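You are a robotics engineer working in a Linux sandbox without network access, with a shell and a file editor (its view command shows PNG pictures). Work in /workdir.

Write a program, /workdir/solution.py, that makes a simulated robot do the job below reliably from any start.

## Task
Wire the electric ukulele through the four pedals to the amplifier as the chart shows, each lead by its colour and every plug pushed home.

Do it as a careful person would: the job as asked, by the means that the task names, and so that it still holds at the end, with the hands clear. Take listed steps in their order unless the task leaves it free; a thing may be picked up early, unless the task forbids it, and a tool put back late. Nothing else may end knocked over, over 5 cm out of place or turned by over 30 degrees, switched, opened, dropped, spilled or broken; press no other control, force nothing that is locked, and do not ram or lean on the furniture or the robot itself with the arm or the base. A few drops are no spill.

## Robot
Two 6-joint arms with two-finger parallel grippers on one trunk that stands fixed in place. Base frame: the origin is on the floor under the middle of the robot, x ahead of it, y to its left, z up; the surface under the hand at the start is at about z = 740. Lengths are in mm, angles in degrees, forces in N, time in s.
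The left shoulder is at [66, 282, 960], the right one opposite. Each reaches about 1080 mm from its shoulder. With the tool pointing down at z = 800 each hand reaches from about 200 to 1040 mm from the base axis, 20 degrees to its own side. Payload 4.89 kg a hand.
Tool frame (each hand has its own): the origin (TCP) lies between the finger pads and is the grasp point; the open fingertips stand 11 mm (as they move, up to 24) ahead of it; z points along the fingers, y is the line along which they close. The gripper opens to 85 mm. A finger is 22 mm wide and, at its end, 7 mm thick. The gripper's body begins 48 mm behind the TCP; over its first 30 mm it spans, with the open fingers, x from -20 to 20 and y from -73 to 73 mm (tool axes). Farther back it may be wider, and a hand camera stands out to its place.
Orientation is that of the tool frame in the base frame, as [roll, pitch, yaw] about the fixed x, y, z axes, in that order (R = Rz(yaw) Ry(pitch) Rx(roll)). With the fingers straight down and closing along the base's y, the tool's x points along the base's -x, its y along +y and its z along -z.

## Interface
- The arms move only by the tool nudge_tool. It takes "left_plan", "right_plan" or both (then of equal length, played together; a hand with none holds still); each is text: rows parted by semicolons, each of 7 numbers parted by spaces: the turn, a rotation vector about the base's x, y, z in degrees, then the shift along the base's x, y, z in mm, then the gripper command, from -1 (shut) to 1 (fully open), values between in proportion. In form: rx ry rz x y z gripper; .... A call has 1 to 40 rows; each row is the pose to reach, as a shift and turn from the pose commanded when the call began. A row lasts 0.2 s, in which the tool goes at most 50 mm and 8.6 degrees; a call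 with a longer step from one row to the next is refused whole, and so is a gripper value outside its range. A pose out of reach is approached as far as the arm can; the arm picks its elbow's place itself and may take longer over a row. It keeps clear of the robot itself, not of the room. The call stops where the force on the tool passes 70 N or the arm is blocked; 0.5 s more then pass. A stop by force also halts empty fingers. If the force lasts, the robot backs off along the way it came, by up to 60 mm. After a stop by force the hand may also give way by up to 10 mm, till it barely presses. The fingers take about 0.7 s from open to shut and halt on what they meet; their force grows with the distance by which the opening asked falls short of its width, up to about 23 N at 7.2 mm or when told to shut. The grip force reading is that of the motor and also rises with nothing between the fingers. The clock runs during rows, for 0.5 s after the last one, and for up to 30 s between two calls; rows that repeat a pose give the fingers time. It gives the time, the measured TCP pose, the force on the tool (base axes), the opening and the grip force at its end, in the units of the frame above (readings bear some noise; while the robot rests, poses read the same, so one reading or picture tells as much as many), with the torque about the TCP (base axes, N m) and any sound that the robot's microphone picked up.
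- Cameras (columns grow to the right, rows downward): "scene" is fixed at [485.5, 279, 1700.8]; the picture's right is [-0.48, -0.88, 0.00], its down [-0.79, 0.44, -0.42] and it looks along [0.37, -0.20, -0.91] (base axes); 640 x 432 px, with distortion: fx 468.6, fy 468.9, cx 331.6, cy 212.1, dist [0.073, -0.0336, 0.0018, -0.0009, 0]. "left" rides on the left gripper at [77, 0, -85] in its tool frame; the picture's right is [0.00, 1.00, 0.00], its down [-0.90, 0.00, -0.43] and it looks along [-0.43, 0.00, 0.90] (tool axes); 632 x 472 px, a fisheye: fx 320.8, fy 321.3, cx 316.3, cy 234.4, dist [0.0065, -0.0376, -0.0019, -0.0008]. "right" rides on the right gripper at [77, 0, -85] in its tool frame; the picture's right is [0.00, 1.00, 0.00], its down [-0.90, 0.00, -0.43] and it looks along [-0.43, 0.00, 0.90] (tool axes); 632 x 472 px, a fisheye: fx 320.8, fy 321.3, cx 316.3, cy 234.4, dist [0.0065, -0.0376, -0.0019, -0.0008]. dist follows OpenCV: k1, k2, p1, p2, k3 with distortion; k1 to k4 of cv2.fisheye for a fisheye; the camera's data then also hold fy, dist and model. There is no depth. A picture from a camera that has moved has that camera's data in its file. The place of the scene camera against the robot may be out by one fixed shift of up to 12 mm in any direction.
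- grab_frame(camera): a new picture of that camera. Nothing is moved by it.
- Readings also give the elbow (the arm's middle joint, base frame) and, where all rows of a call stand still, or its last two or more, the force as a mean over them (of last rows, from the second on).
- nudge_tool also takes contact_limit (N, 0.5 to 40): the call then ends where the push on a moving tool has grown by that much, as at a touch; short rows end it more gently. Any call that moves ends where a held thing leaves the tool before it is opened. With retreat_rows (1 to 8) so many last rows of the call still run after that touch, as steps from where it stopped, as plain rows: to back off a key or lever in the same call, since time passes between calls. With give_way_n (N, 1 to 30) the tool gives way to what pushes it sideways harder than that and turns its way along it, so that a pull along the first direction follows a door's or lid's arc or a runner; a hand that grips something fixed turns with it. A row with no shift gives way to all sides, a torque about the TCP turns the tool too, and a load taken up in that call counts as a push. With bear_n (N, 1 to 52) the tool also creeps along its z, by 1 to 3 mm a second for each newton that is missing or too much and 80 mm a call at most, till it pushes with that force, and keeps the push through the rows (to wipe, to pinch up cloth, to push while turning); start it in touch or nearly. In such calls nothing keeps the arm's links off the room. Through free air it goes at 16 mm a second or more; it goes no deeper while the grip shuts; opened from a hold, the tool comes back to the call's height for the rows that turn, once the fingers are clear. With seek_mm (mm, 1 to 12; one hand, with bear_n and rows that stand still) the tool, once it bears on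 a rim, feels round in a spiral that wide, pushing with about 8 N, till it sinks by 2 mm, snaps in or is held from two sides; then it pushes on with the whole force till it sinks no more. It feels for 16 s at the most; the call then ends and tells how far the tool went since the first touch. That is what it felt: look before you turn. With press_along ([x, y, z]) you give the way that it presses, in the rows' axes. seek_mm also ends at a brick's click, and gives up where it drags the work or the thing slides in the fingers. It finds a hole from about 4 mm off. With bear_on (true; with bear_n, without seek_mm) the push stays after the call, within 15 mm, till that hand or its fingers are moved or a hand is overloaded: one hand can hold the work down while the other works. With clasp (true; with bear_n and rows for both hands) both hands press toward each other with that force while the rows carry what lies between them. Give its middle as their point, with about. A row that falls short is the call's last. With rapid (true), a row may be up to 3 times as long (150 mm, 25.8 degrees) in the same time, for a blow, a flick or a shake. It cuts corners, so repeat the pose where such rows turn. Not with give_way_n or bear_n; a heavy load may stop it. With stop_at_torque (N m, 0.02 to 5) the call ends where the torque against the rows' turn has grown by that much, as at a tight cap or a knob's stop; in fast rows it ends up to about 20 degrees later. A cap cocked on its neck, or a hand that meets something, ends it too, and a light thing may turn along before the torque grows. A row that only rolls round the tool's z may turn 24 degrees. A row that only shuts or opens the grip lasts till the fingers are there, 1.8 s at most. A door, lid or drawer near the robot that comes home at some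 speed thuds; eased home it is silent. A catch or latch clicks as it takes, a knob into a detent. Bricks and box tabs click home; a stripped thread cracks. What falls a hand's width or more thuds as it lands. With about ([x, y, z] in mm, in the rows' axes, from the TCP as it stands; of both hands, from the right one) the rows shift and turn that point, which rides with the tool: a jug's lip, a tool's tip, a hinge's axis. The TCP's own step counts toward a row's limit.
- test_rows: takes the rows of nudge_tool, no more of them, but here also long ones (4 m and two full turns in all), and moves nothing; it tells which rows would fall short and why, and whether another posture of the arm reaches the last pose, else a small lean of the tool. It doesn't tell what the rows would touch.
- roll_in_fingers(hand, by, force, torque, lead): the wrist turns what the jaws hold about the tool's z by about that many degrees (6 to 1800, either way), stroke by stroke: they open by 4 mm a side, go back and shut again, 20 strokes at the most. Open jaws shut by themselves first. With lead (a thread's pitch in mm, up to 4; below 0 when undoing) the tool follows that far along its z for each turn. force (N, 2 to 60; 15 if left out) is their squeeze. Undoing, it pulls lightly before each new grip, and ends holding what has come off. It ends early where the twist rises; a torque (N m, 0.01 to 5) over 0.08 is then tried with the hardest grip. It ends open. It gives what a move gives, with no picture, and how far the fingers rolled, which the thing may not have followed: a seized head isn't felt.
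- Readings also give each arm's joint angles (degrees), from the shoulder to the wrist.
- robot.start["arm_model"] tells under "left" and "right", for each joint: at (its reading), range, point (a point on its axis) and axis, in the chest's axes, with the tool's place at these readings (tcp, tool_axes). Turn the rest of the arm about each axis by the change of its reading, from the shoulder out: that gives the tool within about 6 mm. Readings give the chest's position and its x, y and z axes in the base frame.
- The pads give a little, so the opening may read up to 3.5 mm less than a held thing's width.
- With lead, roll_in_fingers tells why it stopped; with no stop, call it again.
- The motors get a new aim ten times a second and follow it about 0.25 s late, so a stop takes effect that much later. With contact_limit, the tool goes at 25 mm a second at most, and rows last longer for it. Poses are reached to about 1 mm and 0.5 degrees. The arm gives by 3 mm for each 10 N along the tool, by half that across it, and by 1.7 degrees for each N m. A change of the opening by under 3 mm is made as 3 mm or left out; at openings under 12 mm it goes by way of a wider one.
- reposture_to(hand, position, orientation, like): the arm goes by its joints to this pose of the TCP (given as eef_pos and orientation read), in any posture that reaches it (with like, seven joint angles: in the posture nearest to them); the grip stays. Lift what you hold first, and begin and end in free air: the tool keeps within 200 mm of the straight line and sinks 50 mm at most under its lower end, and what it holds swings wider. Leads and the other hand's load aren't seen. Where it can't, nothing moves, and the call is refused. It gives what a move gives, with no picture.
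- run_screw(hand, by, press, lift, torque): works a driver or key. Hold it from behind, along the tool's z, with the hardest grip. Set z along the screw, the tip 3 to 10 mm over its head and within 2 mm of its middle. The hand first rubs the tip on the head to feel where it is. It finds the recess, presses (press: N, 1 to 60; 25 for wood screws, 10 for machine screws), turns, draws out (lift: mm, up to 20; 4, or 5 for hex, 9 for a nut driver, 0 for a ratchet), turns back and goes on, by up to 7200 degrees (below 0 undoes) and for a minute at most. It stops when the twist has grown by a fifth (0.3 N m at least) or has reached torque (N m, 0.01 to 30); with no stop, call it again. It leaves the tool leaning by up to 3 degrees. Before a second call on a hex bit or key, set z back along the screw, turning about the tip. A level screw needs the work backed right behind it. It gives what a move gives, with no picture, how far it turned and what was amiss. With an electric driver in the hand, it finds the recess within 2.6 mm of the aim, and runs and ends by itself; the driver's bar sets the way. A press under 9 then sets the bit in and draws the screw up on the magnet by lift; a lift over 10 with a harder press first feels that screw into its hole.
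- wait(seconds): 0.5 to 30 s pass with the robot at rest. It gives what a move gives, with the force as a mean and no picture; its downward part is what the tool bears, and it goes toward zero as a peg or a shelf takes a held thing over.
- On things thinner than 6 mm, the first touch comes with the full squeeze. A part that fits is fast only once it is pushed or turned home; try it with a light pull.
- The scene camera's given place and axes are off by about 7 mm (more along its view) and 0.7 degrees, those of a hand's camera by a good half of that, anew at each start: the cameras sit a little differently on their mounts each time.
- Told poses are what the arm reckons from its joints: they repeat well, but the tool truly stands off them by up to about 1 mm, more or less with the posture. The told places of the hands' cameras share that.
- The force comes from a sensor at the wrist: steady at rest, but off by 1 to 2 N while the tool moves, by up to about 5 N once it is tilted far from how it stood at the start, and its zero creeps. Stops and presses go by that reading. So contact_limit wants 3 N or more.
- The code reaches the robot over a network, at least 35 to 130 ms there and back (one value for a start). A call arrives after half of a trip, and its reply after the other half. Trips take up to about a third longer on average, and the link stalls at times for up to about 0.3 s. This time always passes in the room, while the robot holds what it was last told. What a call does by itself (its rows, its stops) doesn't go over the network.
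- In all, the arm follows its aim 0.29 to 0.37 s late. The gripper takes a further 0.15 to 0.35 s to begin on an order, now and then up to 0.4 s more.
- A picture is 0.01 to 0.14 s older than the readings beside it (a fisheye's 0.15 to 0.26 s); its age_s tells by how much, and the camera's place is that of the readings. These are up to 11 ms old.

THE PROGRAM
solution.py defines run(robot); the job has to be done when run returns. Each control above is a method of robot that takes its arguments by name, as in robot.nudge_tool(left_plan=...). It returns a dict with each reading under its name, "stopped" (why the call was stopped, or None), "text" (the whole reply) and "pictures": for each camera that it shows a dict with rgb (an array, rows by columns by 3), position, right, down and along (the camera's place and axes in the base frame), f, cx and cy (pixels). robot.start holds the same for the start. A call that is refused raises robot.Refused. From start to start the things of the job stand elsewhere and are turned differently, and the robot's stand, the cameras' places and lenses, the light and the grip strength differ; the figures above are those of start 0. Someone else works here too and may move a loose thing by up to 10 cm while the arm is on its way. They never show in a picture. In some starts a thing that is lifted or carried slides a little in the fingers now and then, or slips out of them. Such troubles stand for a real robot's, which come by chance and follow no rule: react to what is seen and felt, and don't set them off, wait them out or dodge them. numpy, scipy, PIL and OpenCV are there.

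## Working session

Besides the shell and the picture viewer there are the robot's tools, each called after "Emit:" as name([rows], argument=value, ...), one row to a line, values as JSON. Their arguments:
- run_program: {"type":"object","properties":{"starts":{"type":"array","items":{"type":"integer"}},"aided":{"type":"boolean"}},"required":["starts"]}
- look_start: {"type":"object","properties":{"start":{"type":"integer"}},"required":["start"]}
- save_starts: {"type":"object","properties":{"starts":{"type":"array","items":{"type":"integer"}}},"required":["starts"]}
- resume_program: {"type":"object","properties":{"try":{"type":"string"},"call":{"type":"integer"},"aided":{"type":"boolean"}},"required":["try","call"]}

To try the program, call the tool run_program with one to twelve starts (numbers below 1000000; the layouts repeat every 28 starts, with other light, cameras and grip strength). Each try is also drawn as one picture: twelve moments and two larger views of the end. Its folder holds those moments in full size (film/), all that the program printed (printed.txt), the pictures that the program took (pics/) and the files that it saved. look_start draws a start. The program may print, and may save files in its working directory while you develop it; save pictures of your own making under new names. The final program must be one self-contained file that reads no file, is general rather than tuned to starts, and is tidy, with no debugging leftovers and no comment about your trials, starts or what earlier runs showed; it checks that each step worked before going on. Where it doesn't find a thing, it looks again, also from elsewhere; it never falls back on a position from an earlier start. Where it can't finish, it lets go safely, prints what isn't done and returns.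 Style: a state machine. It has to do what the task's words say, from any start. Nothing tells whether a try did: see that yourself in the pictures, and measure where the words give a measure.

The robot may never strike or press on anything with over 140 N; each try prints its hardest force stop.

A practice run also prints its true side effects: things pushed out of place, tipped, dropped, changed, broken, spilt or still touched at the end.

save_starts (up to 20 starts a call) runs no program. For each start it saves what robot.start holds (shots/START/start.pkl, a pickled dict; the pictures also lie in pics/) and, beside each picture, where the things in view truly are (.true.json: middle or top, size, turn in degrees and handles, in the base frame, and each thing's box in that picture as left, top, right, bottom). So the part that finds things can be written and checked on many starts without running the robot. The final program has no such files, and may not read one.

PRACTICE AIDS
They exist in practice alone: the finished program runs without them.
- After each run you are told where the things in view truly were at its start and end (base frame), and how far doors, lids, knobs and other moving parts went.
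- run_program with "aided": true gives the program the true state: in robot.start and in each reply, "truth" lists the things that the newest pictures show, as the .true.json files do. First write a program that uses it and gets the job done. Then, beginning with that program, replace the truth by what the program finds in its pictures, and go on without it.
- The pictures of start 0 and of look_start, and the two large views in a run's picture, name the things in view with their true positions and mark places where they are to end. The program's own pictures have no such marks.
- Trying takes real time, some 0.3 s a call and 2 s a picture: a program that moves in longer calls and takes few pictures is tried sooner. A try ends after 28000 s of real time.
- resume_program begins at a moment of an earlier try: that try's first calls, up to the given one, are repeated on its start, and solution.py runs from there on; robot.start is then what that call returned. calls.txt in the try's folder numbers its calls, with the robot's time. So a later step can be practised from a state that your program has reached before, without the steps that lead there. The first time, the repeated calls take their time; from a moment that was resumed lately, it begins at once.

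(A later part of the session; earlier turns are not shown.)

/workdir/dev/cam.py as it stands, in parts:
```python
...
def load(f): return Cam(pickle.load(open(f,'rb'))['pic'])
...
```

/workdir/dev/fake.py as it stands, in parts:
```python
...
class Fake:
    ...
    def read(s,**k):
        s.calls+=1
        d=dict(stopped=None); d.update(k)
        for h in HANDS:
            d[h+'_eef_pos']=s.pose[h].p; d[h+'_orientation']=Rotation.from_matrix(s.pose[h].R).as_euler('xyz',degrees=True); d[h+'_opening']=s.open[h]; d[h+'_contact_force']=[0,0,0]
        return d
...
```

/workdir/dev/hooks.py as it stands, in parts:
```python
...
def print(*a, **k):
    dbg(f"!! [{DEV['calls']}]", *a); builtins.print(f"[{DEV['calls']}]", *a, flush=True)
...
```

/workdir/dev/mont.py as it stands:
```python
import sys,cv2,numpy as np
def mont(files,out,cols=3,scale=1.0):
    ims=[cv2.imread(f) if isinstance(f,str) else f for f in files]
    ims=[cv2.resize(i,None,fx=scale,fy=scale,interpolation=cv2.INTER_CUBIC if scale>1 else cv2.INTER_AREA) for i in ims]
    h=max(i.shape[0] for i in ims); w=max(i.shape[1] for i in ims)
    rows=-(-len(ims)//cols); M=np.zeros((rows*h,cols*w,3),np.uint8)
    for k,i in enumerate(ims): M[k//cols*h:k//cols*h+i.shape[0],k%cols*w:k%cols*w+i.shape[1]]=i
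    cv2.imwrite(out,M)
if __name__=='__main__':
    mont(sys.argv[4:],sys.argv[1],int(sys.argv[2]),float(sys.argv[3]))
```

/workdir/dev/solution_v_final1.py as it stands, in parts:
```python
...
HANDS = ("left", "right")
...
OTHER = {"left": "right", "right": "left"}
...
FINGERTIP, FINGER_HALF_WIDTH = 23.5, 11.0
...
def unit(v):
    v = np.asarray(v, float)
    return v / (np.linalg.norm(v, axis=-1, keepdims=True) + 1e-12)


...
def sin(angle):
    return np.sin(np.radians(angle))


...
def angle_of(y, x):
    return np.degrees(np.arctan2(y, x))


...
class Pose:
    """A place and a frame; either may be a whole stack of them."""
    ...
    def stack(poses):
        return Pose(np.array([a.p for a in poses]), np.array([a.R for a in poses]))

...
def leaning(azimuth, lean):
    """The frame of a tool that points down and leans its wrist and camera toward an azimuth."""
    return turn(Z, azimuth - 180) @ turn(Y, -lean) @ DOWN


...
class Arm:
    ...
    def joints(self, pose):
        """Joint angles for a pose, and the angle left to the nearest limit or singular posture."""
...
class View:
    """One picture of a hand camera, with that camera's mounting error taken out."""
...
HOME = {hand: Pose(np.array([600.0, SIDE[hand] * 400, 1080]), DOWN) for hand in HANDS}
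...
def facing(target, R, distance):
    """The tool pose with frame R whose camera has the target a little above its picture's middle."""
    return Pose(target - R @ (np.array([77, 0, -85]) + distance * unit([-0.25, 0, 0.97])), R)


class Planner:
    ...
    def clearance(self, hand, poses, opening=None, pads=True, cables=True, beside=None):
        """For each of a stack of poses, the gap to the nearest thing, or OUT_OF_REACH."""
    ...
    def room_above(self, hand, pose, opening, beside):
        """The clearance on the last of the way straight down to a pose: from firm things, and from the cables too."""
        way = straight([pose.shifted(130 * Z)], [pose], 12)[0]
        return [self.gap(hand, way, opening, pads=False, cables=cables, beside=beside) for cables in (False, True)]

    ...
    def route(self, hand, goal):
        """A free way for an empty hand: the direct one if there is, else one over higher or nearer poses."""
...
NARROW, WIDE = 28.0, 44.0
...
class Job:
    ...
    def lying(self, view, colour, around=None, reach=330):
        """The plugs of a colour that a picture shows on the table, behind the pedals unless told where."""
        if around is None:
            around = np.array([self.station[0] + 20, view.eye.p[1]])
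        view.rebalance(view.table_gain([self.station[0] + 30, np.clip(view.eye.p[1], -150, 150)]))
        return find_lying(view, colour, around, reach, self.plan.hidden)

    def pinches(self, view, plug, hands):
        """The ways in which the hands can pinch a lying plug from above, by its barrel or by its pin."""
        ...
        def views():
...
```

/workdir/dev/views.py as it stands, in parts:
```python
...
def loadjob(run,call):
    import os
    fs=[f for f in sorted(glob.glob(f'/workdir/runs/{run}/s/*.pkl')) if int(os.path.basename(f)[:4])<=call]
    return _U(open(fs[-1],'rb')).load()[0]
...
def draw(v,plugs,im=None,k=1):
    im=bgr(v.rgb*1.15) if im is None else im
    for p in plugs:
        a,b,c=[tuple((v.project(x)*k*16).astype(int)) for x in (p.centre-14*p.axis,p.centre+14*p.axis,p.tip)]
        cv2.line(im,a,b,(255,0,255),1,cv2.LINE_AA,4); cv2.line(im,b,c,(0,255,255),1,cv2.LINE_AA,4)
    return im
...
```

```bash
cd /workdir && ls runs/031_start84015/pics/*.png | xargs -n1 basename | tr '\n' ' ' | fold -w 4000; ls dev; cat dev/hooks.py | head -80; cat dev/sv.py
```

```text
000_left.png 000_right.png 000_scene.png 003_left.png 006_left.png 010_right.png 012_right.png 015_right.png 017_right.png 020_right.png 022_right.png 025_right.png 027_right.png 031_left.png 034_left.png 036_left.png 038_left.png 041_left.png 043_left.png 046_left.png 048_right.png 052_right.png 056_right.png 071_left.png 073_left.png 076_left.png 078_left.png 080_left.png 083_left.png 092_right.png 094_right.png 096_right.png 098_right.png 101_right.png 106_right.png 108_right.png 117_left.png 119_left.png 122_left.png 136_left.png 139_left.png 152_right.png 154_right.png 156_right.png 159_right.png 161_right.png 163_right.png 171_left.png 173_left.png 175_left.png 177_left.png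 179_left.png 184_left.png 186_left.png 199_right.png 202_right.png 204_right.png 213_left.png 217_right.png 222_left.png 225_left.png 228_right.png 233_left.png 236_left.png 239_right.png 244_left.png 247_right.png 250_right.png 262_left.png 264_left.png 266_left.png 268_left.png 270_left.png 273_left.png 281_right.png 283_right.png 285_right.png 287_right.png 289_right.png 294_left.png 296_left.png 315_left.png 317_left.png 319_left.png 322_left.png 324_left.png 326_left.png 328_left.png 332_left.png 334_left.png 343_right.png 345_right.png 353_left.png 357_left.png 369_right.png 371_right.png 373_right.png 375_right.png 377_right.png 379_right.png 387_left.png 389_left.png 391_left.png 393_left.png 396_left.png 400_left.png 402_left.png 410_right.png 412_right.png 420_left.png 424_right.png 428_left.png 431_right.png 435_left.png 438_left.png 441_right.png 444_left.png 447_right.png 452_left.png 455_left.png 458_right.png 461_left.png 464_right.png 468_left.png 471_left.png 475_right.png 478_left.png 481_right.png 485_left.png 488_left.png 491_right.png 494_left.png 497_right.png 502_left.png 505_left.png 508_right.png 511_left.png 514_right.png 518_left.png 521_left.png 525_right.png 528_left.png 531_right.png 535_left.png 538_left.png 541_right.png 544_left.png 547_right.png 552_left.png 555_left.png 558_right.png 561_left.png 564_right.png 567_right.png 570_left.png 574_right.png 577_left.png 581_right.png 585_left.png 588_left.png 591_right.png 594_left.png 597_right.png 600_right.png 603_left.png 608_right.png 611_left.png 614_right.png 618_left.png 621_left.png 624_right.png 627_left.png 630_right.png 634_left.png 637_left.png 641_right.png 644_left.png 647_right.png 651_left.png 654_left.png 657_right.png 660_left.png 663_right.png 667_left.png 670_left.png 674_right.png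 677_left.png 680_right.png 684_left.png 687_left.png 690_right.png 693_left.png 696_right.png 700_left.png 703_left.png 706_right.png 710_left.png 713_right.png 717_left.png 720_left.png 723_right.png 726_left.png 729_right.png 733_left.png 736_left.png 739_right.png 742_left.png 745_right.png 750_left.png 753_left.png 756_right.png 759_left.png 762_right.png 766_left.png 769_left.png 772_right.png 775_left.png 778_right.png 782_left.png 785_left.png 789_right.png 792_left.png 795_right.png 799_left.png 802_left.png 805_right.png 808_left.png 811_right.png 815_left.png 818_left.png 821_right.png 824_left.png 827_right.png 832_left.png 835_left.png 838_right.png 841_left.png 844_right.png 848_left.png 851_left.png 854_right.png 857_left.png 860_right.png 864_left.png base.py
cam.py
ed.py
fake.py
fake_dbg.py
good_019.py
hooks.py
hov.py
hov2.py
inject2.py
kin.py
mk.sh
mont.py
py
solution_v_final1.py
stub.py
surveys.py
sv.py
t48.py
views.py
import pickle, time, os, traceback, builtins
DEV = dict(calls=0, views=[], state='', t0=time.time())
def dbg(*a):
    with open('log.txt', 'a') as f: builtins.print(*a, file=f)
def dbg_fit(*a): pass
def print(*a, **k):
    dbg(f"!! [{DEV['calls']}]", *a); builtins.print(f"[{DEV['calls']}]", *a, flush=True)
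class Counted:
    def __init__(s, r): s._r = r; s.start = r.start; s.Refused = r.Refused
    def __getattr__(s, n):
        f = getattr(s._r, n)
        def g(**k):
            DEV['calls'] += 1
            r = f(**k); DEV['last'] = r
            if r.get('time') is not None: DEV['time'] = r['time']
            if (r.get('stopped') or r.get('heard')) and 'seek_mm' not in k: dbg(f"   [{DEV['calls']}] {r.get('heard','')} {r.get('stopped')}"[:200])
            return r
        return g
_look = Rig.look
def look(self, hand):
    v = _look(self, hand); v.truth = DEV['last'].get('truth')
    d = {k: x for k, x in vars(v).items() if k != 'rgb'}; d.update({k: (d[k].p, d[k].R) for k in ('tool', 'told', 'eye')})
    job = DEV['job']
    d.update(state=DEV['state'], call=DEV['calls'], gain=self.gain[hand], colour=job.lead and job.lead.colour,
             held={h: p and (p.centre, p.axis) for h, p in job.held.items()}, other=(lambda P: (P.p, P.R))(self.measured(OTHER[hand])))
    os.makedirs('v', exist_ok=True); pickle.dump(d, open(f"v/{DEV['calls']:04d}.pkl", 'wb'))
    return v
Rig.look = look
class _P(pickle.Pickler):
    def persistent_id(s, o):
        if isinstance(o, Counted): return 'robot'
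        if isinstance(o, type) and o.__name__ in globals() and globals()[o.__name__] is o: return o.__name__
def _save(job, name):
    rd = job.rig.reading; job.rig.reading = {k: v for k, v in rd.items() if k != 'pictures'}
    fl, job.failed = job.failed, None
    os.makedirs('s', exist_ok=True)
    try: _P(open(f"s/{DEV['calls']:04d}_{name}.pkl", 'wb')).dump((job, name, DEV['calls']))
    except Exception as e: dbg('nosave', e)
    job.rig.reading = rd; job.failed = fl
def _wrap(name):
    f = getattr(Job, name)
    def g(self):
        DEV['state'] = name; DEV['job'] = self
        dbg(f"[{DEV['calls']}] t={DEV.get('time',0):.0f} real={time.time()-DEV['t0']:.0f} {name} {self.lead.colour if self.lead else ''}")
        _save(self, name)
        if 'AT' in globals():
            nxt = AT(self, name)
            if nxt is not None: return nxt or None
        return f(self)
    g.__name__ = name
    setattr(Job, name, g)
for _n in 'survey find pick_up take dangle insert unplug put_off inspect reseat finish'.split(): _wrap(_n)
def run(robot):
    r = Counted(robot)
    if 'RESUME' in globals():
        class U(pickle.Unpickler):
            def persistent_load(s, i): return r if i == 'robot' else globals()[i]
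        job, name, DEV['calls'] = U(open(RESUME, 'rb')).load()
        job.rig.reading = robot.start; DEV['job'] = job
        if 'PATCH' in globals(): PATCH(job)
        first = getattr(job, name); job.survey = lambda: (job.__dict__.pop('survey'), first)[1]
    else: job = Job(r)
    DEV['job'] = job
    try: job.run()
    except Exception: print(traceback.format_exc())
    print('END time', DEV.get('time'), 'real', round(time.time() - DEV['t0']))
import sys
from views import *
a=sys.argv
V=runviews(a[1],int(a[2]),int(a[3])); print([v.call for v in V])
show(V,cols=int(a[4]) if len(a)>4 else 4,scale=float(a[5]) if len(a)>5 else 0.75,crop=tuple(map(int,a[6].split(','))) if len(a)>6 else None)
```

View /workdir/runs/031_start84015/film.png

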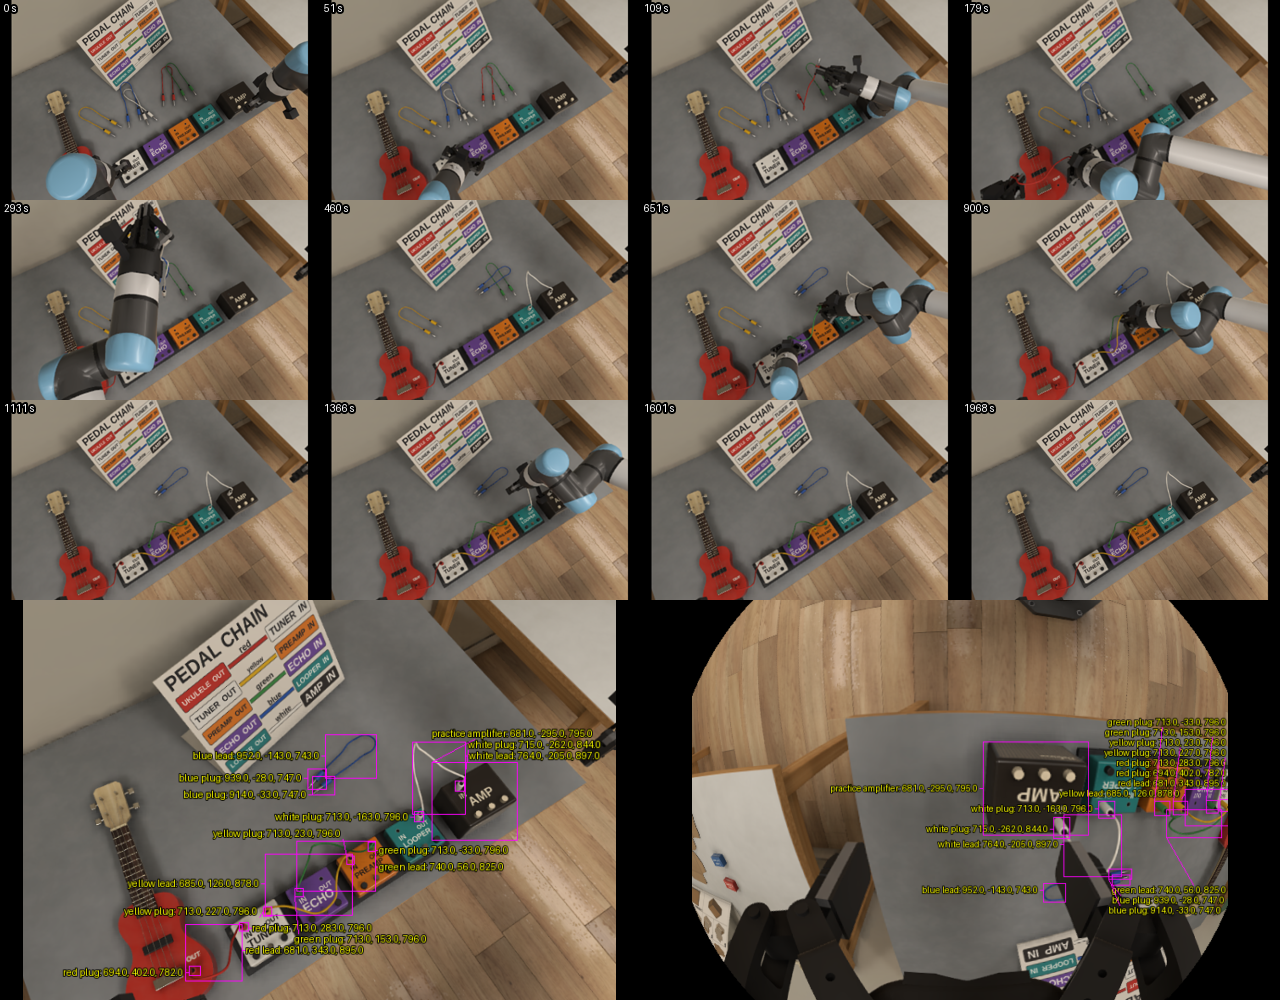

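```bash
cd /workdir && python3 - <<'E'
import glob,cv2,numpy as np,os
fs=sorted(glob.glob('runs/031_start84015/pics/*.png'))
fs=[f for f in fs if 213<=int(os.path.basename(f)[:3])<=247 or 420<=int(os.path.basename(f)[:3])<=431]
ims=[]
for f in fs:
    im=cv2.resize(cv2.imread(f),(474,354))
    cv2.putText(im,os.path.basename(f)[:-4],(5,20),0,0.6,(0,255,255),2)
    ims.append(im)
while len(ims)%4: ims.append(np.zeros_like(ims[0]))
cv2.imwrite('/tmp/a.png',np.vstack([np.hstack(ims[i:i+4]) for i in range(0,len(ims),4)]))
E
sed -n 185,232p runs/031_start84015/calls.txt | tr '\n' ';'; echo; sed -n 385,420p runs/031_start84015/calls.txt | tr '\n' ';'; cat runs/031_start84015/pics/228_right.json; cat dev/views.py dev/base.py dev/py
```

```text
185 441.3 s grab_frame;186 443.7 s nudge_tool;187 447.0 s nudge_tool;188 447.1 s grab_frame;189 451.9 s nudge_tool;190 455.0 s nudge_tool;191 455.1 s grab_frame;192 459.9 s nudge_tool;193 462.2 s nudge_tool;194 466.7 s nudge_tool;195 466.8 s grab_frame;196 469.6 s nudge_tool;197 473.3 s nudge_tool;198 473.3 s grab_frame;199 477.9 s nudge_tool;200 481.0 s nudge_tool;201 481.1 s grab_frame;202 485.9 s nudge_tool;203 488.2 s nudge_tool;204 492.5 s nudge_tool;205 492.6 s grab_frame;206 497.3 s nudge_tool;207 500.4 s nudge_tool;208 500.4 s grab_frame;209 504.2 s nudge_tool;210 506.1 s nudge_tool;211 506.1 s grab_frame;212 512.3 s nudge_tool;213 514.3 s nudge_tool;214 516.4 s nudge_tool;215 533.7 s nudge_tool;216 538.5 s nudge_tool;217 547.1 s nudge_tool;218 551.2 s nudge_tool;219 553.0 s nudge_tool;220 556.9 s nudge_tool;221 557.0 s grab_frame;222 560.3 s wait;223 560.4 s grab_frame;224 563.8 s wait;225 563.8 s grab_frame;226 566.4 s nudge_tool;227 566.4 s grab_frame;228 568.5 s nudge_tool;229 568.5 s grab_frame;230 571.3 s nudge_tool;231 572.6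 s nudge_tool;232 572.6 s grab_frame;
385 969.8 s nudge_tool;386 973.1 s nudge_tool;387 973.2 s grab_frame;388 977.9 s nudge_tool;389 981.0 s nudge_tool;390 981.0 s grab_frame;391 985.6 s nudge_tool;392 988.1 s nudge_tool;393 988.1 s grab_frame;394 991.3 s nudge_tool;395 993.8 s nudge_tool;396 993.9 s grab_frame;397 998.0 s nudge_tool;398 1000.1 s nudge_tool;399 1004.4 s nudge_tool;400 1004.5 s grab_frame;401 1007.3 s nudge_tool;402 1010.6 s nudge_tool;403 1010.7 s grab_frame;404 1015.4 s nudge_tool;405 1018.5 s nudge_tool;406 1018.5 s grab_frame;407 1023.4 s nudge_tool;408 1025.9 s nudge_tool;409 1025.9 s grab_frame;410 1029.2 s nudge_tool;411 1031.7 s nudge_tool;412 1031.7 s grab_frame;413 1035.9 s nudge_tool;414 1038.1 s nudge_tool;415 1042.5 s nudge_tool;416 1042.5 s grab_frame;417 1045.2 s nudge_tool;418 1048.3 s nudge_tool;419 1048.3 s grab_frame;420 1053.0 s nudge_tool;{"position": [683.7, -129.1, 1027.0], "right": [0.0069, 1.0, -0.0032], "down": [0.7589, -0.0031, 0.6513], "along": [0.6513, -0.007, -0.7589], "f": 320.8, "cx": 316.3, "cy": 234.4, "fy": 321.3, "dist": [0.0065, -0.0376, -0.0019, -0.0008], "model": "fisheye", "age_s": 0.232}import pickle,glob,numpy as np,cv2
src=''.join(open(f).read()+'\n\n' for f in sorted(glob.glob('/workdir/src/*.py')))
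exec(compile(src,'sol','exec'),globals())
FITS=[]
DBG=[]
def dbg(*a): DBG.append(a)
def dbg_fit(*a): FITS.append(a)
def mkview(d):
    v=View.__new__(View); v.__dict__.update(d)
    for k in('tool','told','eye'): setattr(v,k,Pose(*d[k]))
    v.rebalance(np.ones(3)); return v
def loadviews(f):
    D=pickle.load(open(f,'rb')); return [mkview(d) for d in D['views']],D['truth']
def bgr(a): return np.ascontiguousarray(np.clip(a,0,255).astype(np.uint8)[:,:,::-1])
from mont import mont
def top(v,x0,x1,y0,y1,z,k,img=None):
    xs=np.arange(x1,x0,-1/k); ys=np.arange(y1,y0,-1/k)
    P=np.stack(np.broadcast_arrays(xs[:,None],ys[None,:],z),-1)
    return v.sample(v.rgb if img is None else img,P)
SETS=[f'../runs/009_start{s}/views.pkl' for s in (28,34,39,43)]+[f'../runs/011_start{s}/views.pkl' for s in (10,12,13,26)]
def balanced(f):
    V,T=loadviews(f); g={}
    for h,i in (('left',2),('right',12)):
        t=top(V[i],770,950,-300 if h=='right' else -100,300 if h=='left' else 100,740,0.5,V[i].raw).reshape(-1,3)
        g[h]=100/np.median(t,axis=0)
    for v in V: v.rebalance(g[v.hand])
    return V,T
class FakeRig: pass
def calibrated(f,verbose=False,use=None):
    V,T=balanced(f); pts={}
    for c in PEDALS:
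        a,b=find_pedal([V[2],V[12]],c); pts[c,0]=a; pts[c,1]=b
    S=[]
    for i,v in enumerate(V):
        if use and i not in use: continue
        for k,p in pts.items():
            d=v.eye.p-p; 
            if norm(d)>380 or unit(d)[2]<0.55: continue
            m=[x for x in socket_marks(v,p,10) if face_tint(v,x[0],k[0])>0.3]
            if m: S.append((v,k,v.project(m[0][0])))
    rig=FakeRig(); P,res=adjust_cameras(rig,S,pts),0
    for v in V: v.remount(rig.mount[v.hand])
    if verbose:
        e=np.array([v.project(P[k])-px for v,k,px in S])
        print(f,len(S),'res',round(res,2),'rms',np.sqrt((e**2).mean()).round(2),'max',np.abs(e).max().round(1)); print('  ',{h:m.round(2).tolist() for h,m in rig.mount.items()}); print('  ',np.array(list(P.values())).round(1).tolist())
    return V,T,P,rig
def cal(f):
    V,T=balanced(f); m,P=pickle.load(open('/tmp/cal.pkl','rb'))[f]
    for v in V: v.remount(m[v.hand])
    return V,T,P
def tri(obs):
    A=np.zeros((3,3));b=np.zeros(3)
    for c,uv in obs:
        d=c.ray(uv); Q=np.eye(3)-np.outer(d,d); A+=Q;b+=Q@c.eye.p
    p=np.linalg.solve(A,b); return p,[np.round(c.project(p)-uv,1).tolist() for c,uv in obs]
def loadv(f):
    d=pickle.load(open(f,'rb')); v=mkview(d); v.rebalance(d['gain']); return v
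def runviews(run,lo=0,hi=9999):
    import os
    return [loadv(f) for f in sorted(glob.glob(f'/workdir/runs/{run}/v/*.pkl')) if lo<=int(os.path.basename(f)[:4])<=hi]
def show(V,out='/tmp/a.png',cols=3,scale=1.0,crop=None):
    ims=[]
    for v in V:
        im=bgr(v.rgb*1.15)
        if crop: im=np.ascontiguousarray(im[crop[1]:crop[3],crop[0]:crop[2]])
        cv2.putText(im,f'{v.call} {v.hand[0]} {v.state}',(4,16),0,0.55,(0,255,255),1); ims.append(im)
    mont(ims,out,cols,scale)
class _U(pickle.Unpickler):
    def persistent_load(s,i): return None if i=='robot' else globals()[i]
def loadjob(run,call):
    import os
    fs=[f for f in sorted(glob.glob(f'/workdir/runs/{run}/s/*.pkl')) if int(os.path.basename(f)[:4])<=call]
    return _U(open(fs[-1],'rb')).load()[0]
def lying_truth(T,c):
    out=[]
    for t in T:
        if t['name']==c+' plug' and t['centre'][2]<756:
            a=heading(t['yaw']-90); a=a if a[0]<0 else -a; out.append(Plug(np.array(t['centre'])-10*a,a))
    return out
def draw(v,plugs,im=None,k=1):
    im=bgr(v.rgb*1.15) if im is None else im
    for p in plugs:
        a,b,c=[tuple((v.project(x)*k*16).astype(int)) for x in (p.centre-14*p.axis,p.centre+14*p.axis,p.tip)]
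        cv2.line(im,a,b,(255,0,255),1,cv2.LINE_AA,4); cv2.line(im,b,c,(0,255,255),1,cv2.LINE_AA,4)
    return im
def _ray(self, pixels):
    flat = (np.asarray(pixels, float) - self.centre) / self.focal
    bent = angle = norm(flat)
    for _ in range(12):
        angle = np.minimum(bent / (1 + sum(k * angle ** (2 * i + 2) for i, k in enumerate(self.dist))), 1.4)
    return np.concatenate([unit(flat) * np.sin(angle)[..., None], np.cos(angle)[..., None]], -1) @ self.eye.R.T
View.ray=_ray
import numpy as np, cv2, pickle, math
from scipy.spatial.transform import Rotation as Rot
def rot(axis, deg):
    return Rot.from_rotvec(np.asarray(axis,float)/np.linalg.norm(axis)*np.radians(deg)).as_matrix()
X,Y,Z=np.eye(3)
DOWN=np.diag([-1.,1,-1])
class B:
    v=False
    def __init__(s,robot):
        s.r=robot; s.last=robot.start; s.grip={h:min(1,robot.start[h+'_opening']/42.5-1) for h in('left','right')}; s.log=[]; s.cmd={}
        for h in s.grip:
            if robot.start[h+'_grasp_force']>5 and s.grip[h]<0: s.grip[h]=-1
    def pose(s,h):
        return np.array(s.last[h+'_eef_pos']),Rot.from_euler('xyz',s.last[h+'_orientation'],degrees=True).as_matrix()
    def rows(s,h,way,step=45,ang=8):
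        p0,R0=s.cmd.get(h) or s.pose(h); p,R=p0,R0; out=[]
        for pt,Rt in way:
            pt=np.array(pt,float)
            rv=Rot.from_matrix(Rt@R.T).as_rotvec()
            n=max(1,math.ceil(max(np.linalg.norm(pt-p)/step,np.degrees(np.linalg.norm(rv))/ang)))
            for i in range(1,n+1):
                out.append(np.r_[np.degrees(Rot.from_matrix(Rot.from_rotvec(rv*i/n).as_matrix()@R@R0.T).as_rotvec()),p+(pt-p)*i/n-p0])
            p,R=pt,Rt
        return out
    def go(s,h,*way,grip=None,step=45,ang=8,hold=1,**kw):
        if grip is not None: s.grip[h]=grip
        rows=s.rows(h,way,step,ang) if way else [np.zeros(6)]
        rows+=[rows[-1]]*hold
        plan=';'.join(' '.join(f'{v:.3f}' for v in np.r_[r,s.grip[h]]) for r in rows)
        s.last=s.r.nudge_tool(**{h+'_plan':plan},**kw)
        L=s.last
        if way: s.cmd[h]=(np.array(way[-1][0],float),way[-1][1])
        if L['stopped'] or 'bear_n' in kw: s.cmd[h]=None
        if s.v or L['stopped'] or 'heard' in L: print(L.get('heard',''),f"t={L['time']} {h} pos {L[h+'_eef_pos']} ori {L[h+'_orientation']} F {L[h+'_contact_force']} open {L[h+'_opening']} gf {L[h+'_grasp_force']} stop {L['stopped']}", list(L.get('pictures',{})))
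        return L
    def pic(s,c,name):
        r=s.r.grab_frame(camera=c); p=r['pictures'][c]
        pickle.dump(dict(pic=p,last={k:v for k,v in s.last.items() if k!='pictures'},truth=r.get('truth')),open(name+'.pkl','wb'))
        cv2.imwrite(name+'.png',p['rgb'][:,:,::-1])
        return r
def g(w): return w/42.5-1
def frame(t,n,al):
    "tool frame for a plug with tip direction t; n = side the tool stands on (unit, normal to t)"
    a=np.radians(al); z=-n*np.cos(a)+t*np.sin(a); x=t*np.cos(a)+n*np.sin(a)
    return np.c_[x,np.cross(z,x),z]
def dirn(d): return np.array([np.cos(np.radians(d)),np.sin(np.radians(d)),0])
def tcp(c,t,n,al,clear=1.0):
    a=np.radians(al)
    along=min(0,13.5-23.5*np.sin(a)-11*np.cos(a))
    return np.array(c,float)+t*along+n*(23.5*np.cos(a)+11*np.sin(a)-7+clear)
def pl(c,t,n,al,clear=1.0): return tcp(c,t,n,al,clear),frame(t,n,al)
def plugs(r,col): return [(t['centre'],t.get('yaw'),t.get('tilt')) for t in r['truth'] if t['name']==col+' plug']

def pinpick(b,h,cen,yaw,al=0):
    t=dirn(yaw-90); pin=np.array([cen[0],cen[1],747.])+21*t
    def q(dz):
        R=frame(t,Z,al); a=np.radians(al); return pin+Z*(dz+23.5*np.cos(a)+11*np.sin(a)-6)-t*17*np.sin(a),R
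    b.go(h,q(200),q(25),grip=g(25)); b.go(h,q(0),step=10); b.go(h,grip=-1,hold=3); b.go(h,q(100),step=25)
    print('pick',b.last[h+'_opening'])
def hand(b,A,c2,az=135,dip=45,AL=60):
    Bh='right' if A=='left' else 'left'; sg=1 if A=='left' else -1; c2=np.array(c2,float)
    d=np.radians(dip); t2=dirn(sg*az)*np.cos(d)-Z*np.sin(d); nA=dirn(sg*az)*np.sin(d)+Z*np.cos(d)
    b.go(A,pl(c2+32*t2,t2,nA,0),step=25)
    n=rot(t2,-90*sg)@nA; RB=frame(t2,n,AL); pB=c2-14.26*RB[:,2]
    b.go(Bh,(pB-130*RB[:,2],RB),(pB-50*RB[:,2],RB),grip=g(40)); b.go(Bh,(pB,RB),step=15)
    b.go(Bh,grip=-1,hold=3); b.go(A,grip=g(30),hold=3)
    p,R=b.pose(A); b.go(A,(p-60*R[:,2],R),([700,sg*450,1050],DOWN))
    print('hand',b.last[Bh+'_opening'])
def insert(b,h,s,az,name,AL=60):
    s=np.array(s,float); RB=frame(-Z,dirn(az),AL); P=lambda d:(s+Z*(45-d)-14.26*RB[:,2],RB)
    b.go(h,P(-70),P(-8),step=20); r=b.pic(h,name+'a'); print([(t['centre'],t['tilt']) for t in r['truth'] if 'plug' in t['name'] and t['centre'][2]>815])
    L=b.go(h,hold=3,bear_n=22,seek_mm=4,press_along=[0,0,-1]); print(L['text'].split('time:')[0], {k:v for k,v in L.items() if not any(w in k for w in('left','right','chest','text','truth','pictures'))},L[h+'_eef_pos'],L[h+'_contact_force'])
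    b.go(h,grip=g(35),hold=3)
    p,R=b.pose(h); b.go(h,(p-60*R[:,2],R),(p-60*R[:,2]+[-80,0,80],R)); b.pic(h,name+'b')
    sg=1 if h=='left' else -1
    b.go(h,([560,sg*300,1050],DOWN)); return b.pic('scene',name+'c')
#!/bin/bash
cd /workdir/dev; PYTHONPATH=$PYTHONPATH:/workdir/dev exec python3 "$@"
```

View /tmp/a.png

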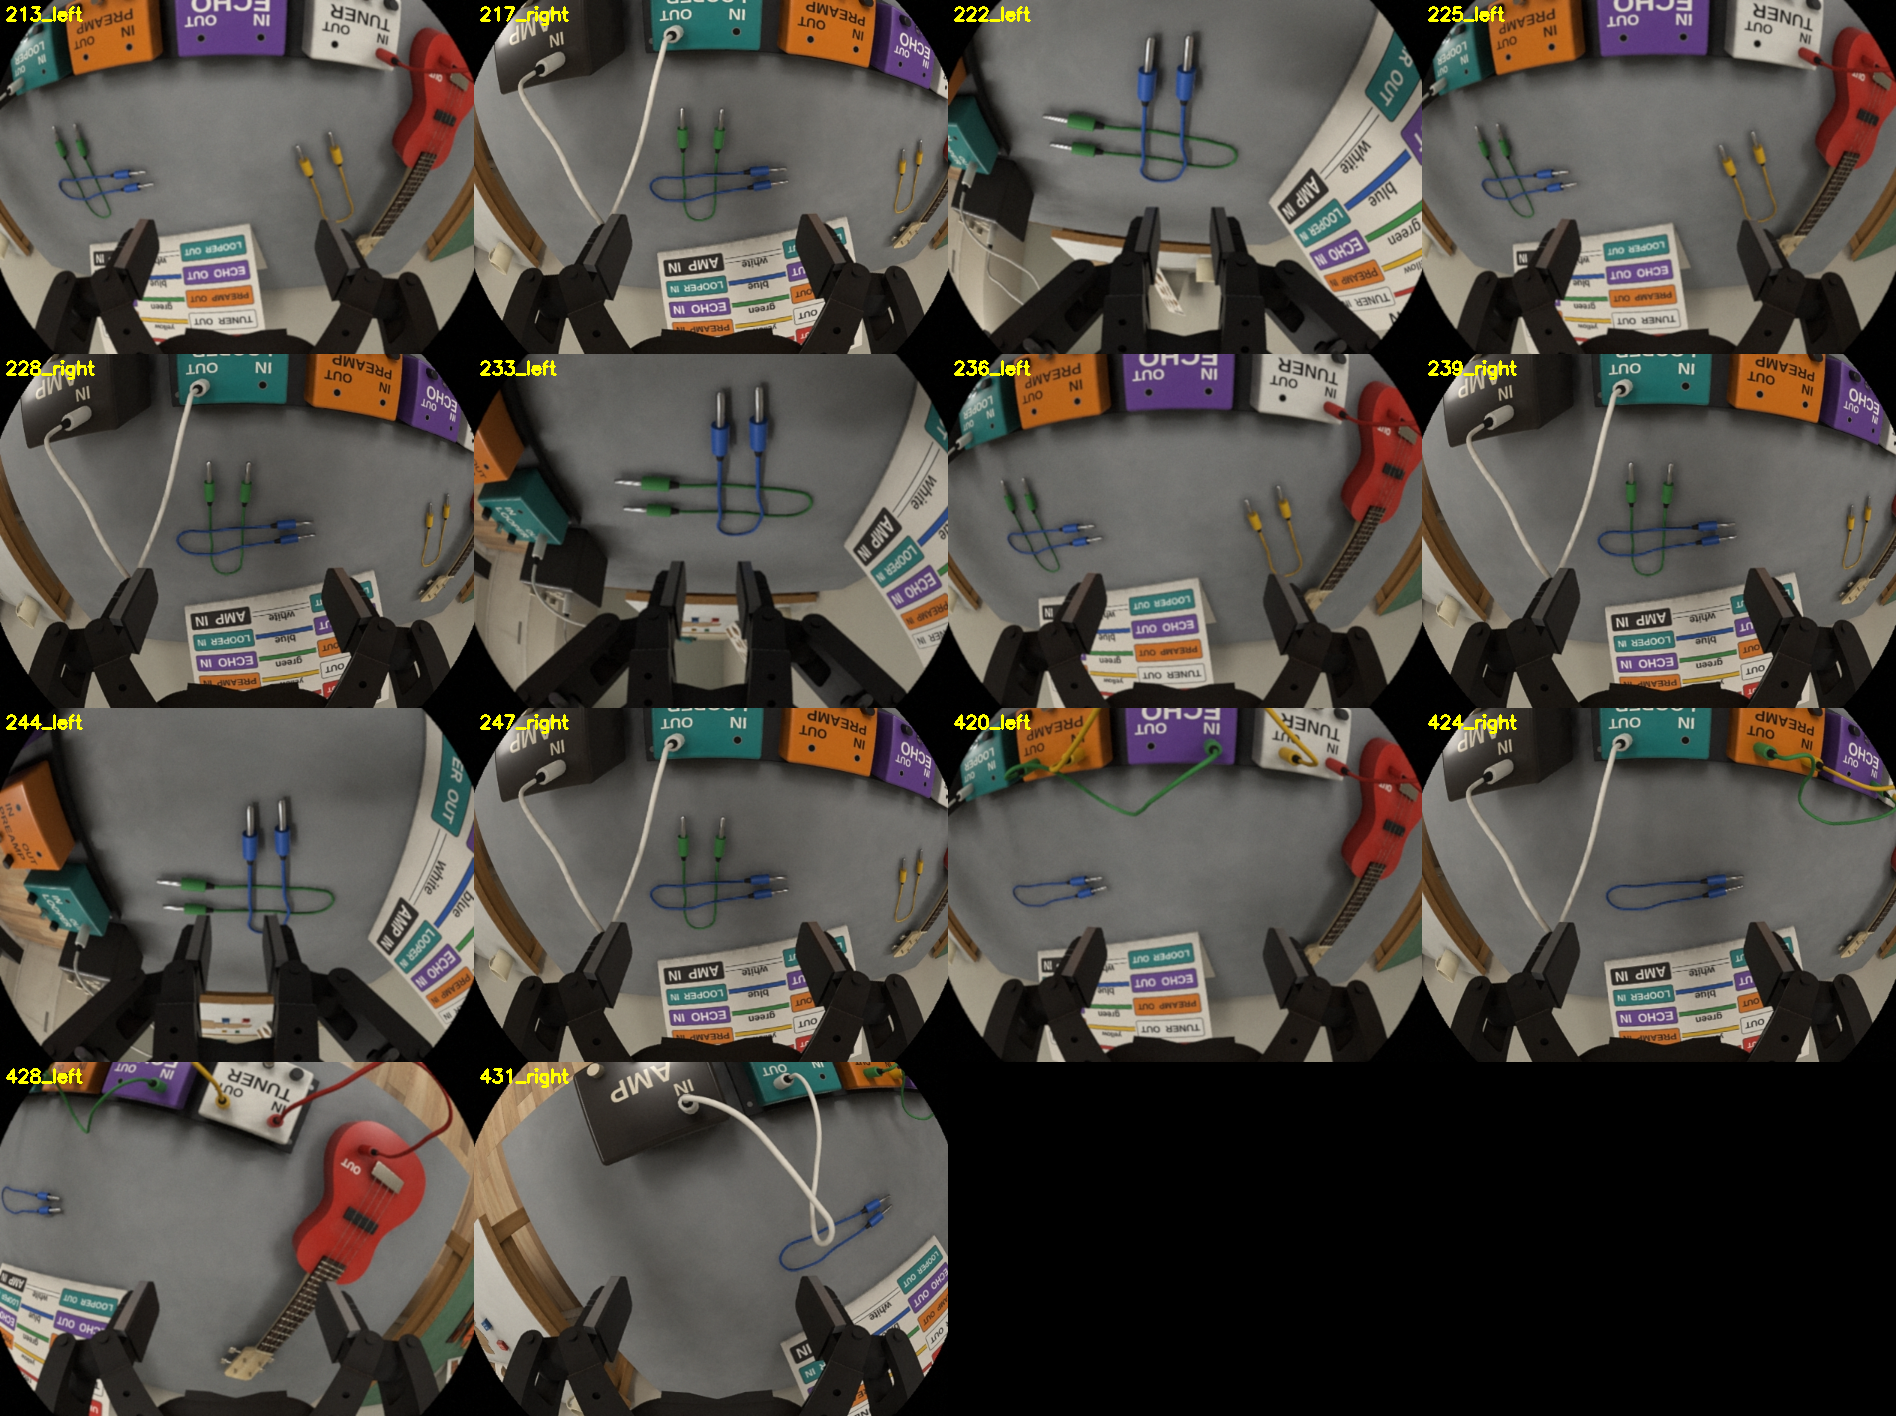

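```bash
cd /workdir && ls -d runs/*/s | tr '\n' ' '; cat dev/surveys.py | head -60; cat dev/ed.py
```

```text
runs/012_start3/s runs/013_start10/s runs/013_start3/s runs/015_start0/s runs/015_start10/s runs/015_start13/s runs/015_start26/s runs/015_start3/s runs/015_start43/s runs/017_start0/s runs/017_start10/s runs/017_start26/s runs/017_start34/s runs/017_start39/s runs/017_start43/s runs/018_start1/s runs/018_start19/s runs/018_start2/s runs/018_start23/s runs/018_start27/s runs/018_start8/s runs/020_start2/s runs/021_start2/s runs/022_start2/s runs/023_start107/s runs/023_start111/s runs/023_start56/s runs/023_start90/s runs/023_start95/s runs/023_start99/s runs/024_start32/s runs/024_start33/s runs/024_start35/s runs/024_start37/s runs/024_start42/s runs/024_start45/s runs/024_start48/s runs/024_start53/s runs/025_start48/s runs/026_start48/s runs/027_start124/s runs/027_start125/s runs/027_start128/s runs/027_start130/s runs/027_start133/s runs/027_start134/s runs/027_start136/s runs/027_start143/s import views,sys,os,re; from views import *
class R: pass
for run in sorted(sum([glob.glob('/workdir/runs/'+p+'*') for p in sys.argv[1:]],[])):
    run=os.path.basename(run)
    try: V=[v for v in runviews(run,0,45) if v.state=='survey']
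    except Exception as e: print(run,e); continue
    if len(V)<14: continue
    over=[V[0],V[2]]; rest=[v for v in V[4:] if v.call<=35]
    for v in V: v.rebalance([w for w in V if w.hand==v.hand][-1].gain); v.remount(np.zeros(6))
    j=Job.__new__(Job); j.rig=R(); j.plan=R(); j.plan.solid={}; j.make_room=lambda h:None
    j.views_from=lambda h,p:[v for v in rest if v.hand==h]
    views.DBG.clear()
    try: I,O=j.measure_pedals(over,np.zeros(3))
    except Setback as e: print(run,'FAIL',e); continue
    L=[d for d in views.DBG if d[0]=='labels']
    print(run,all(I[c][1]>O[c][1] for c in PEDALS),' '.join(f"{len(d[2][0])}/{len(d[2][1])}:{np.median(d[2][0]):.0f}/{np.median(d[2][1]):.0f}({sum(w>20 for w in d[2][0])},{sum(w<20 for w in d[2][1])})" for d in L))
def sub(path, old, new):
    s=open(path).read(); assert s.count(old)==1,(path,old[:60],s.count(old)); open(path,'w').write(s.replace(old,new))
def between(path,a,b,new):
    s=open(path).read(); i=s.index(a); j=s.index(b,i); open(path,'w').write(s[:i]+new+s[j:])
C,R,S,G,P,J=['/workdir/src/'+n+'.py' for n in '10_core 20_rig 30_sight 40_plugs 50_plan 60_job'.split()]
```

Emit:
save_starts(starts=[84015])

```text
shots/84015: start.pkl, pics/000_scene.true.json, pics/000_right.true.json, pics/000_left.true.json
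```

```bash
cd /workdir && cat > dev/t84.py <<'E'
import views,json; from views import *
job=loadjob('023_start99',9999)
for k in [k for k in job.plan.solid if isinstance(k,tuple)]: 
    if k[0] not in('red','white'): job.plan.solid.pop(k); job.plan.cables.pop(k,None)
print({k:(b.pose.p.round(),b.half) for k,b in job.plan.solid.items() if k=='chart'}, job.station)
for h in HANDS: job.rig.aim[h]=HOME[h]
job.lead=[l for l in job.leads if l.colour=='blue'][0]
for l in job.leads:
    for s in l.sockets.values(): s.filled=l.colour in('red','white')
def pic(n,run='031_start84015'):
    f=f'/workdir/runs/{run}/pics/{n}'; d=json.load(open(f+'.json')); d['rgb']=cv2.imread(f+'.png')[:,:,::-1].copy()
    return View(d,n.split('_')[1],None,0,np.zeros(6),np.ones(3))
for n in '213_left 217_right 222_left 233_left 244_left 420_left 424_right 438_left'.split():
    v=pic(n); near=n in('222_left','233_left','244_left')
    pl=job.lying(v,'blue',*((np.array([925,-40,747.]),70) if near else ()))
    print(n,v.eye.p.round())
    for p in pl:
        P=list(job.pinches(v,p,HANDS))
        print('   ',p.centre.round(1),round(angle_of(p.axis[1],p.axis[0])),len(P),[(x.hand,round(x.merit),x.spot.round().tolist(),round(angle_of(x.pose.R[2,0],-x.pose.R[2,2]))) for x in sorted(P,key=lambda x:-x.merit)[:2]])
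        for hand in HANDS:
            o=[]
            for lean in (0,-12,12,24,36):
                R=leaning(angle_of(p.axis[1],p.axis[0]),lean); spot=np.r_[p.centre[:2],742]
                pose=Pose(spot - FINGERTIP * R[:, 2] + FINGER_HALF_WIDTH * sin(abs(lean)) * Z, R)
                o.append((round(job.plan.room_above(hand,pose,NARROW,HOME[OTHER[hand]])[0]),round(float(job.rig.arms[hand].joints(pose)[1]))))
            print('       ',hand,o)
E
dev/py t84.py
```

```text
Traceback (most recent call last):
  File "/workdir/dev/t84.py", line 2, in <module>
    job=loadjob('023_start99',9999)
  File "/workdir/dev/views.py", line 73, in loadjob
    return _U(open(fs[-1],'rb')).load()[0]
           ~~~~~~~~~~~~~~~~~~~~~~~~~~^^
AttributeError: Can't get attribute 'Refused' on <module '__main__' from '/workdir/dev/t84.py'>
```

```bash
cd /workdir && sed -i 's/^job=loadjob/class Refused(Exception): pass\njob=loadjob/' dev/t84.py && dev/py t84.py
```

```text
{'chart': (array([1175.,  -31.,  874.]), array([  1.5, 210. , 155. ]))} [827.40638261   0.         970.        ]
213_left [ 684.  130. 1025.]
    [916.5 -57.4 747.1] 94 7 [('left', 9, [913.0, -58.0, 742.0], -36), ('left', 4, [906.0, -26.0, 742.0], -24)]
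        left [(-1000, -14), (-1000, -14), (-1000, -14), (-1000, -14), (26, 12)]
        right [(-1000, -14), (-1000, 6), (-1000, -14), (-1000, -14), (-1000, -14)]
    [947.  -52.6 747.2] 106 7 [('left', 9, [951.0, -52.0, 742.0], -36), ('left', 1, [946.0, -20.0, 742.0], -36)]
        left [(-1000, -14), (-1000, -14), (-1000, -14), (-1000, -14), (26, 10)]
        right [(-1000, -14), (-1000, -14), (-1000, -14), (-1000, -14), (-1000, -14)]
217_right [ 684. -130. 1027.]
    [942.8 -49.7 747.8] 100 4 [('left', 4, [937.0, -18.0, 743.0], -36), ('left', 2, [945.0, -17.0, 743.0], -36)]
        left [(-1000, -14), (-1000, -14), (-1000, -14), (-1000, -14), (-1000, 4)]
        right [(-1000, -14), (-1000, -14), (-1000, -14), (-1000, -14), (-1000, -14)]
    [913.3 -57.9 747.2] 94 8 [('left', 8, [909.0, -58.0, 742.0], -36), ('left', 7, [911.0, -26.0, 742.0], -24)]
        left [(-1000, -14), (-1000, -14), (-1000, -14), (-1000, -4), (26, 14)]
        right [(-1000, -14), (-1000, 8), (-1000, -14), (-1000, -14), (-1000, -14)]
222_left [913.  69. 899.]
233_left [899.  66. 899.]
244_left [895.  87. 921.]
420_left [ 684.  130. 1024.]
    [916.  -46.1 747.6] 103 11 [('left', 4, [912.0, -47.0, 743.0], -24), ('left', 4, [901.0, -17.0, 743.0], -24)]
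        left [(-1000, -14), (-1000, -14), (-1000, -14), (28, 10), (26, 24)]
        right [(-1000, -14), (-1000, -14), (-1000, -14), (-1000, -14), (-1000, -14)]
    [942.1 -37.2 747.1] 107 9 [('left', 5, [946.0, -36.0, 742.0], -36), ('left', 5, [940.0, -4.0, 742.0], -24)]
        left [(-1000, -14), (-1000, -14), (-1000, -14), (-1000, -5), (26, 17)]
        right [(-1000, -14), (-1000, -14), (-1000, -14), (-1000, -14), (-1000, -14)]
424_right [ 684. -131. 1027.]
    [938.8 -38.1 747.2] 107 9 [('left', 5, [937.0, -5.0, 742.0], -24), ('left', 2, [937.0, -5.0, 742.0], -36)]
        left [(-1000, -14), (-1000, -14), (-1000, -14), (-1000, 0), (26, 18)]
        right [(-1000, -14), (-1000, -14), (-1000, -14), (-1000, -14), (-1000, -14)]
    [912.4 -43.7 747.2] 96 9 [('left', 5, [901.0, -13.0, 742.0], -24), ('left', 2, [901.0, -13.0, 742.0], -36)]
        left [(-1000, -14), (-1000, -14), (-1000, -14), (-1000, 6), (26, 19)]
        right [(-1000, -14), (-1000, 3), (-1000, -14), (-1000, -14), (-1000, -14)]
438_left [ 684.  131. 1025.]
    [915.7 -43.  747.2] 97 9 [('left', -7, [912.0, -44.0, 742.0], -36), ('left', -11, [904.0, -12.0, 742.0], -24)]
        left [(-1000, -14), (-1000, -14), (-1000, -14), (-1000, 4), (26, 18)]
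        right [(-1000, -14), (-1000, -1), (-1000, -14), (-1000, -14), (-1000, -14)]
    [942.5 -41.2 747.4] 112 9 [('left', 4, [938.0, -9.0, 742.0], -24), ('left', 1, [938.0, -9.0, 742.0], -36)]
        left [(-1000, -14), (-1000, -14), (-1000, -14), (-1000, 2), (26, 21)]
        right [(-1000, -14), (-1000, -14), (-1000, -14), (-1000, -14), (-1000, -14)]
```

```bash
cd /workdir && cat > dev/t84b.py <<'E'
exec(open('t84.py').read().split("for n in '213")[0])
ims=[]
for n in '222_left 233_left 244_left 435_left 452_left 468_left'.split():
    v=pic(n); FITS.clear(); views.FITS.clear()
    pl=job.lying(v,'blue',np.array([925,-40,747.]),70)
    print(n,v.eye.p.round(),len(pl))
    for p,q in views.FITS: print('   ',p.centre.round(1),round(angle_of(p.axis[1],p.axis[0])),np.round(q,2), 'cos',round(float(unit(p.centre-v.eye.p)@p.axis),2))
    im=draw(v,[p for p,q in views.FITS]); ims.append(cv2.resize(im[20:260,200:440],None,fx=2.5,fy=2.5))
mont(ims,'/tmp/a.png',3,1.0)
for hand in HANDS:
  for az,lean in ((180, -25), (115, 0), (245, 0),(180,0),(180,20),(140,20),(220,20)):
    P=facing(np.array([925,-40,747.]), leaning(az, lean), 240); print(hand,az,lean,job.plan.clearance(hand,Pose.stack([P])).round(), job.plan.route(hand,P) is not None)
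E
dev/py t84b.py
```

```text
{'chart': (array([1175.,  -31.,  874.]), array([  1.5, 210. , 155. ]))} [827.40638261   0.         970.        ]
222_left [913.  69. 899.] 0
    [916.2 -58.3 748. ] 95 [0.72 1.   0.   0.  ] cos -0.61
    [945.9 -49.6 747.3] -79 [0.7 1.  0.  0. ] cos 0.62
    [916.7 -64.4 747.3] 95 [0.69 1.   0.   0.03] cos -0.75
    [947.1 -55.4 747.2] 102 [0.68 1.   0.   0.  ] cos -0.72
    [921.9 -98.3 747.2] 97 [0.53 0.44 0.   0.26] cos -0.65
    [954.9 -87.9 749.6] 100 [0.52 0.37 0.   0.25] cos -0.58
    [957.6 -94.  747.3] 108 [0.48 0.46 0.   0.15] cos -0.75
    [936.6 -36.9 747.3] -116 [0.54 0.   0.   0.42] cos 0.4
233_left [899.  66. 899.] 0
    [916.1 -58.7 747.7] 95 [0.7 1.  0.  0. ] cos -0.63
    [945.8 -49.6 747.2] -78 [0.69 1.   0.   0.  ] cos 0.61
    [916.7 -64.9 747.2] 96 [0.67 1.   0.   0.04] cos -0.73
    [947.1 -55.5 747.2] 102 [0.67 1.   0.   0.  ] cos -0.71
    [952.6 -88.2 748.9] 105 [0.52 0.48 0.   0.25] cos -0.59
    [921.4 -95.6 747.2] -87 [0.48 0.46 0.   0.  ] cos 0.68
    [955.7 -97.8 747.2] -76 [0.49 0.34 0.   0.  ] cos 0.76
    [937.6 -38.4 747.3] -113 [0.52 0.   0.   0.36] cos 0.45
244_left [895.  87. 921.] 0
    [915.9 -57.8 748.3] 95 [0.69 1.   0.   0.  ] cos -0.61
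    [945.8 -49.7 747.3] -79 [0.67 1.   0.   0.  ] cos 0.62
    [916.6 -64.7 747.3] 95 [0.67 1.   0.   0.  ] cos -0.71
    [947.  -55.6 747.3] 102 [0.66 1.   0.   0.  ] cos -0.73
    [919.2 -97.6 747.4] -83 [0.53 0.42 0.   0.  ] cos 0.63
    [919.1 -95.2 747.1] -84 [0.52 0.39 0.   0.  ] cos 0.72
    [955.1 -88.1 748.4] 98 [0.5  0.39 0.   0.25] cos -0.59
    [956.5 -94.5 747.2] 98 [0.49 0.38 0.   0.17] cos -0.72
435_left [905.  84. 899.] 0
    [915.7 -43.8 747.2] -82 [0.69 1.   0.   0.  ] cos 0.62
    [941.5 -38.4 747.9] 109 [0.67 1.   0.   0.  ] cos -0.66
    [916.6 -49.8 747.3] 98 [0.67 1.   0.   0.04] cos -0.74
    [952.8 -74.8 749.1] 114 [0.48 0.41 0.   0.25] cos -0.65
    [923.  -82.2 747.3] 99 [0.44 0.46 0.   0.25] cos -0.77
    [921.4 -89.  747.2] 93 [0.44 0.41 0.   0.17] cos -0.74
    [ 966.7 -100.   747.8] 107 [0.43 0.33 0.   0.15] cos -0.72
    [957.1 -87.1 747.1] 110 [0.39 0.37 0.   0.09] cos -0.76
452_left [907. 104. 922.] 0
    [941.9 -39.  747.6] 109 [0.68 1.   0.   0.  ] cos -0.65
    [915.8 -43.6 747.9] 99 [0.68 1.   0.   0.  ] cos -0.62
    [943.7 -43.9 747.3] 108 [0.67 1.   0.   0.04] cos -0.75
    [916.6 -49.7 747.2] 98 [0.67 1.   0.   0.03] cos -0.76
    [923.4 -82.6 747.2] 100 [0.45 0.47 0.   0.27] cos -0.66
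    [956.6 -74.4 747.1] 109 [0.46 0.34 0.   0.25] cos -0.67
    [922.6 -78.9 747.1] -81 [0.41 0.42 0.   0.  ] cos 0.74
    [966.  -98.9 747.7] 106 [0.43 0.33 0.   0.14] cos -0.72
468_left [883.  90. 922.] 0
    [915.5 -43.4 747.7] 98 [0.7 1.  0.  0. ] cos -0.59
    [943.  -43.9 747.2] 109 [0.67 1.   0.   0.01] cos -0.74
    [916.6 -49.6 747.2] 99 [0.67 1.   0.   0.  ] cos -0.72
    [919.8 -82.2 747.4] 101 [0.47 0.45 0.   0.25] cos -0.63
    [952.2 -75.1 747.4] 112 [0.47 0.36 0.   0.25] cos -0.65
    [954.6 -81.  747.2] 112 [0.43 0.37 0.   0.2 ] cos -0.7
    [ 966.8 -102.6  747.4] 106 [0.41 0.33 0.   0.11] cos -0.71
    [926.1 -89.3 747.2] -88 [0.41 0.33 0.   0.  ] cos 0.68
left 180 -25 [-1000.] False
left 115 0 [-1000.] False
left 245 0 [-1000.] False
left 180 0 [-1000.] False
left 180 20 [130.] True
left 140 20 [138.] True
left 220 20 [-1000.] False
right 180 -25 [-1000.] False
right 115 0 [-1000.] False
right 245 0 [-1000.] False
right 180 0 [-1000.] False
right 180 20 [122.] True
right 140 20 [138.] True
right 220 20 [100.] True
```

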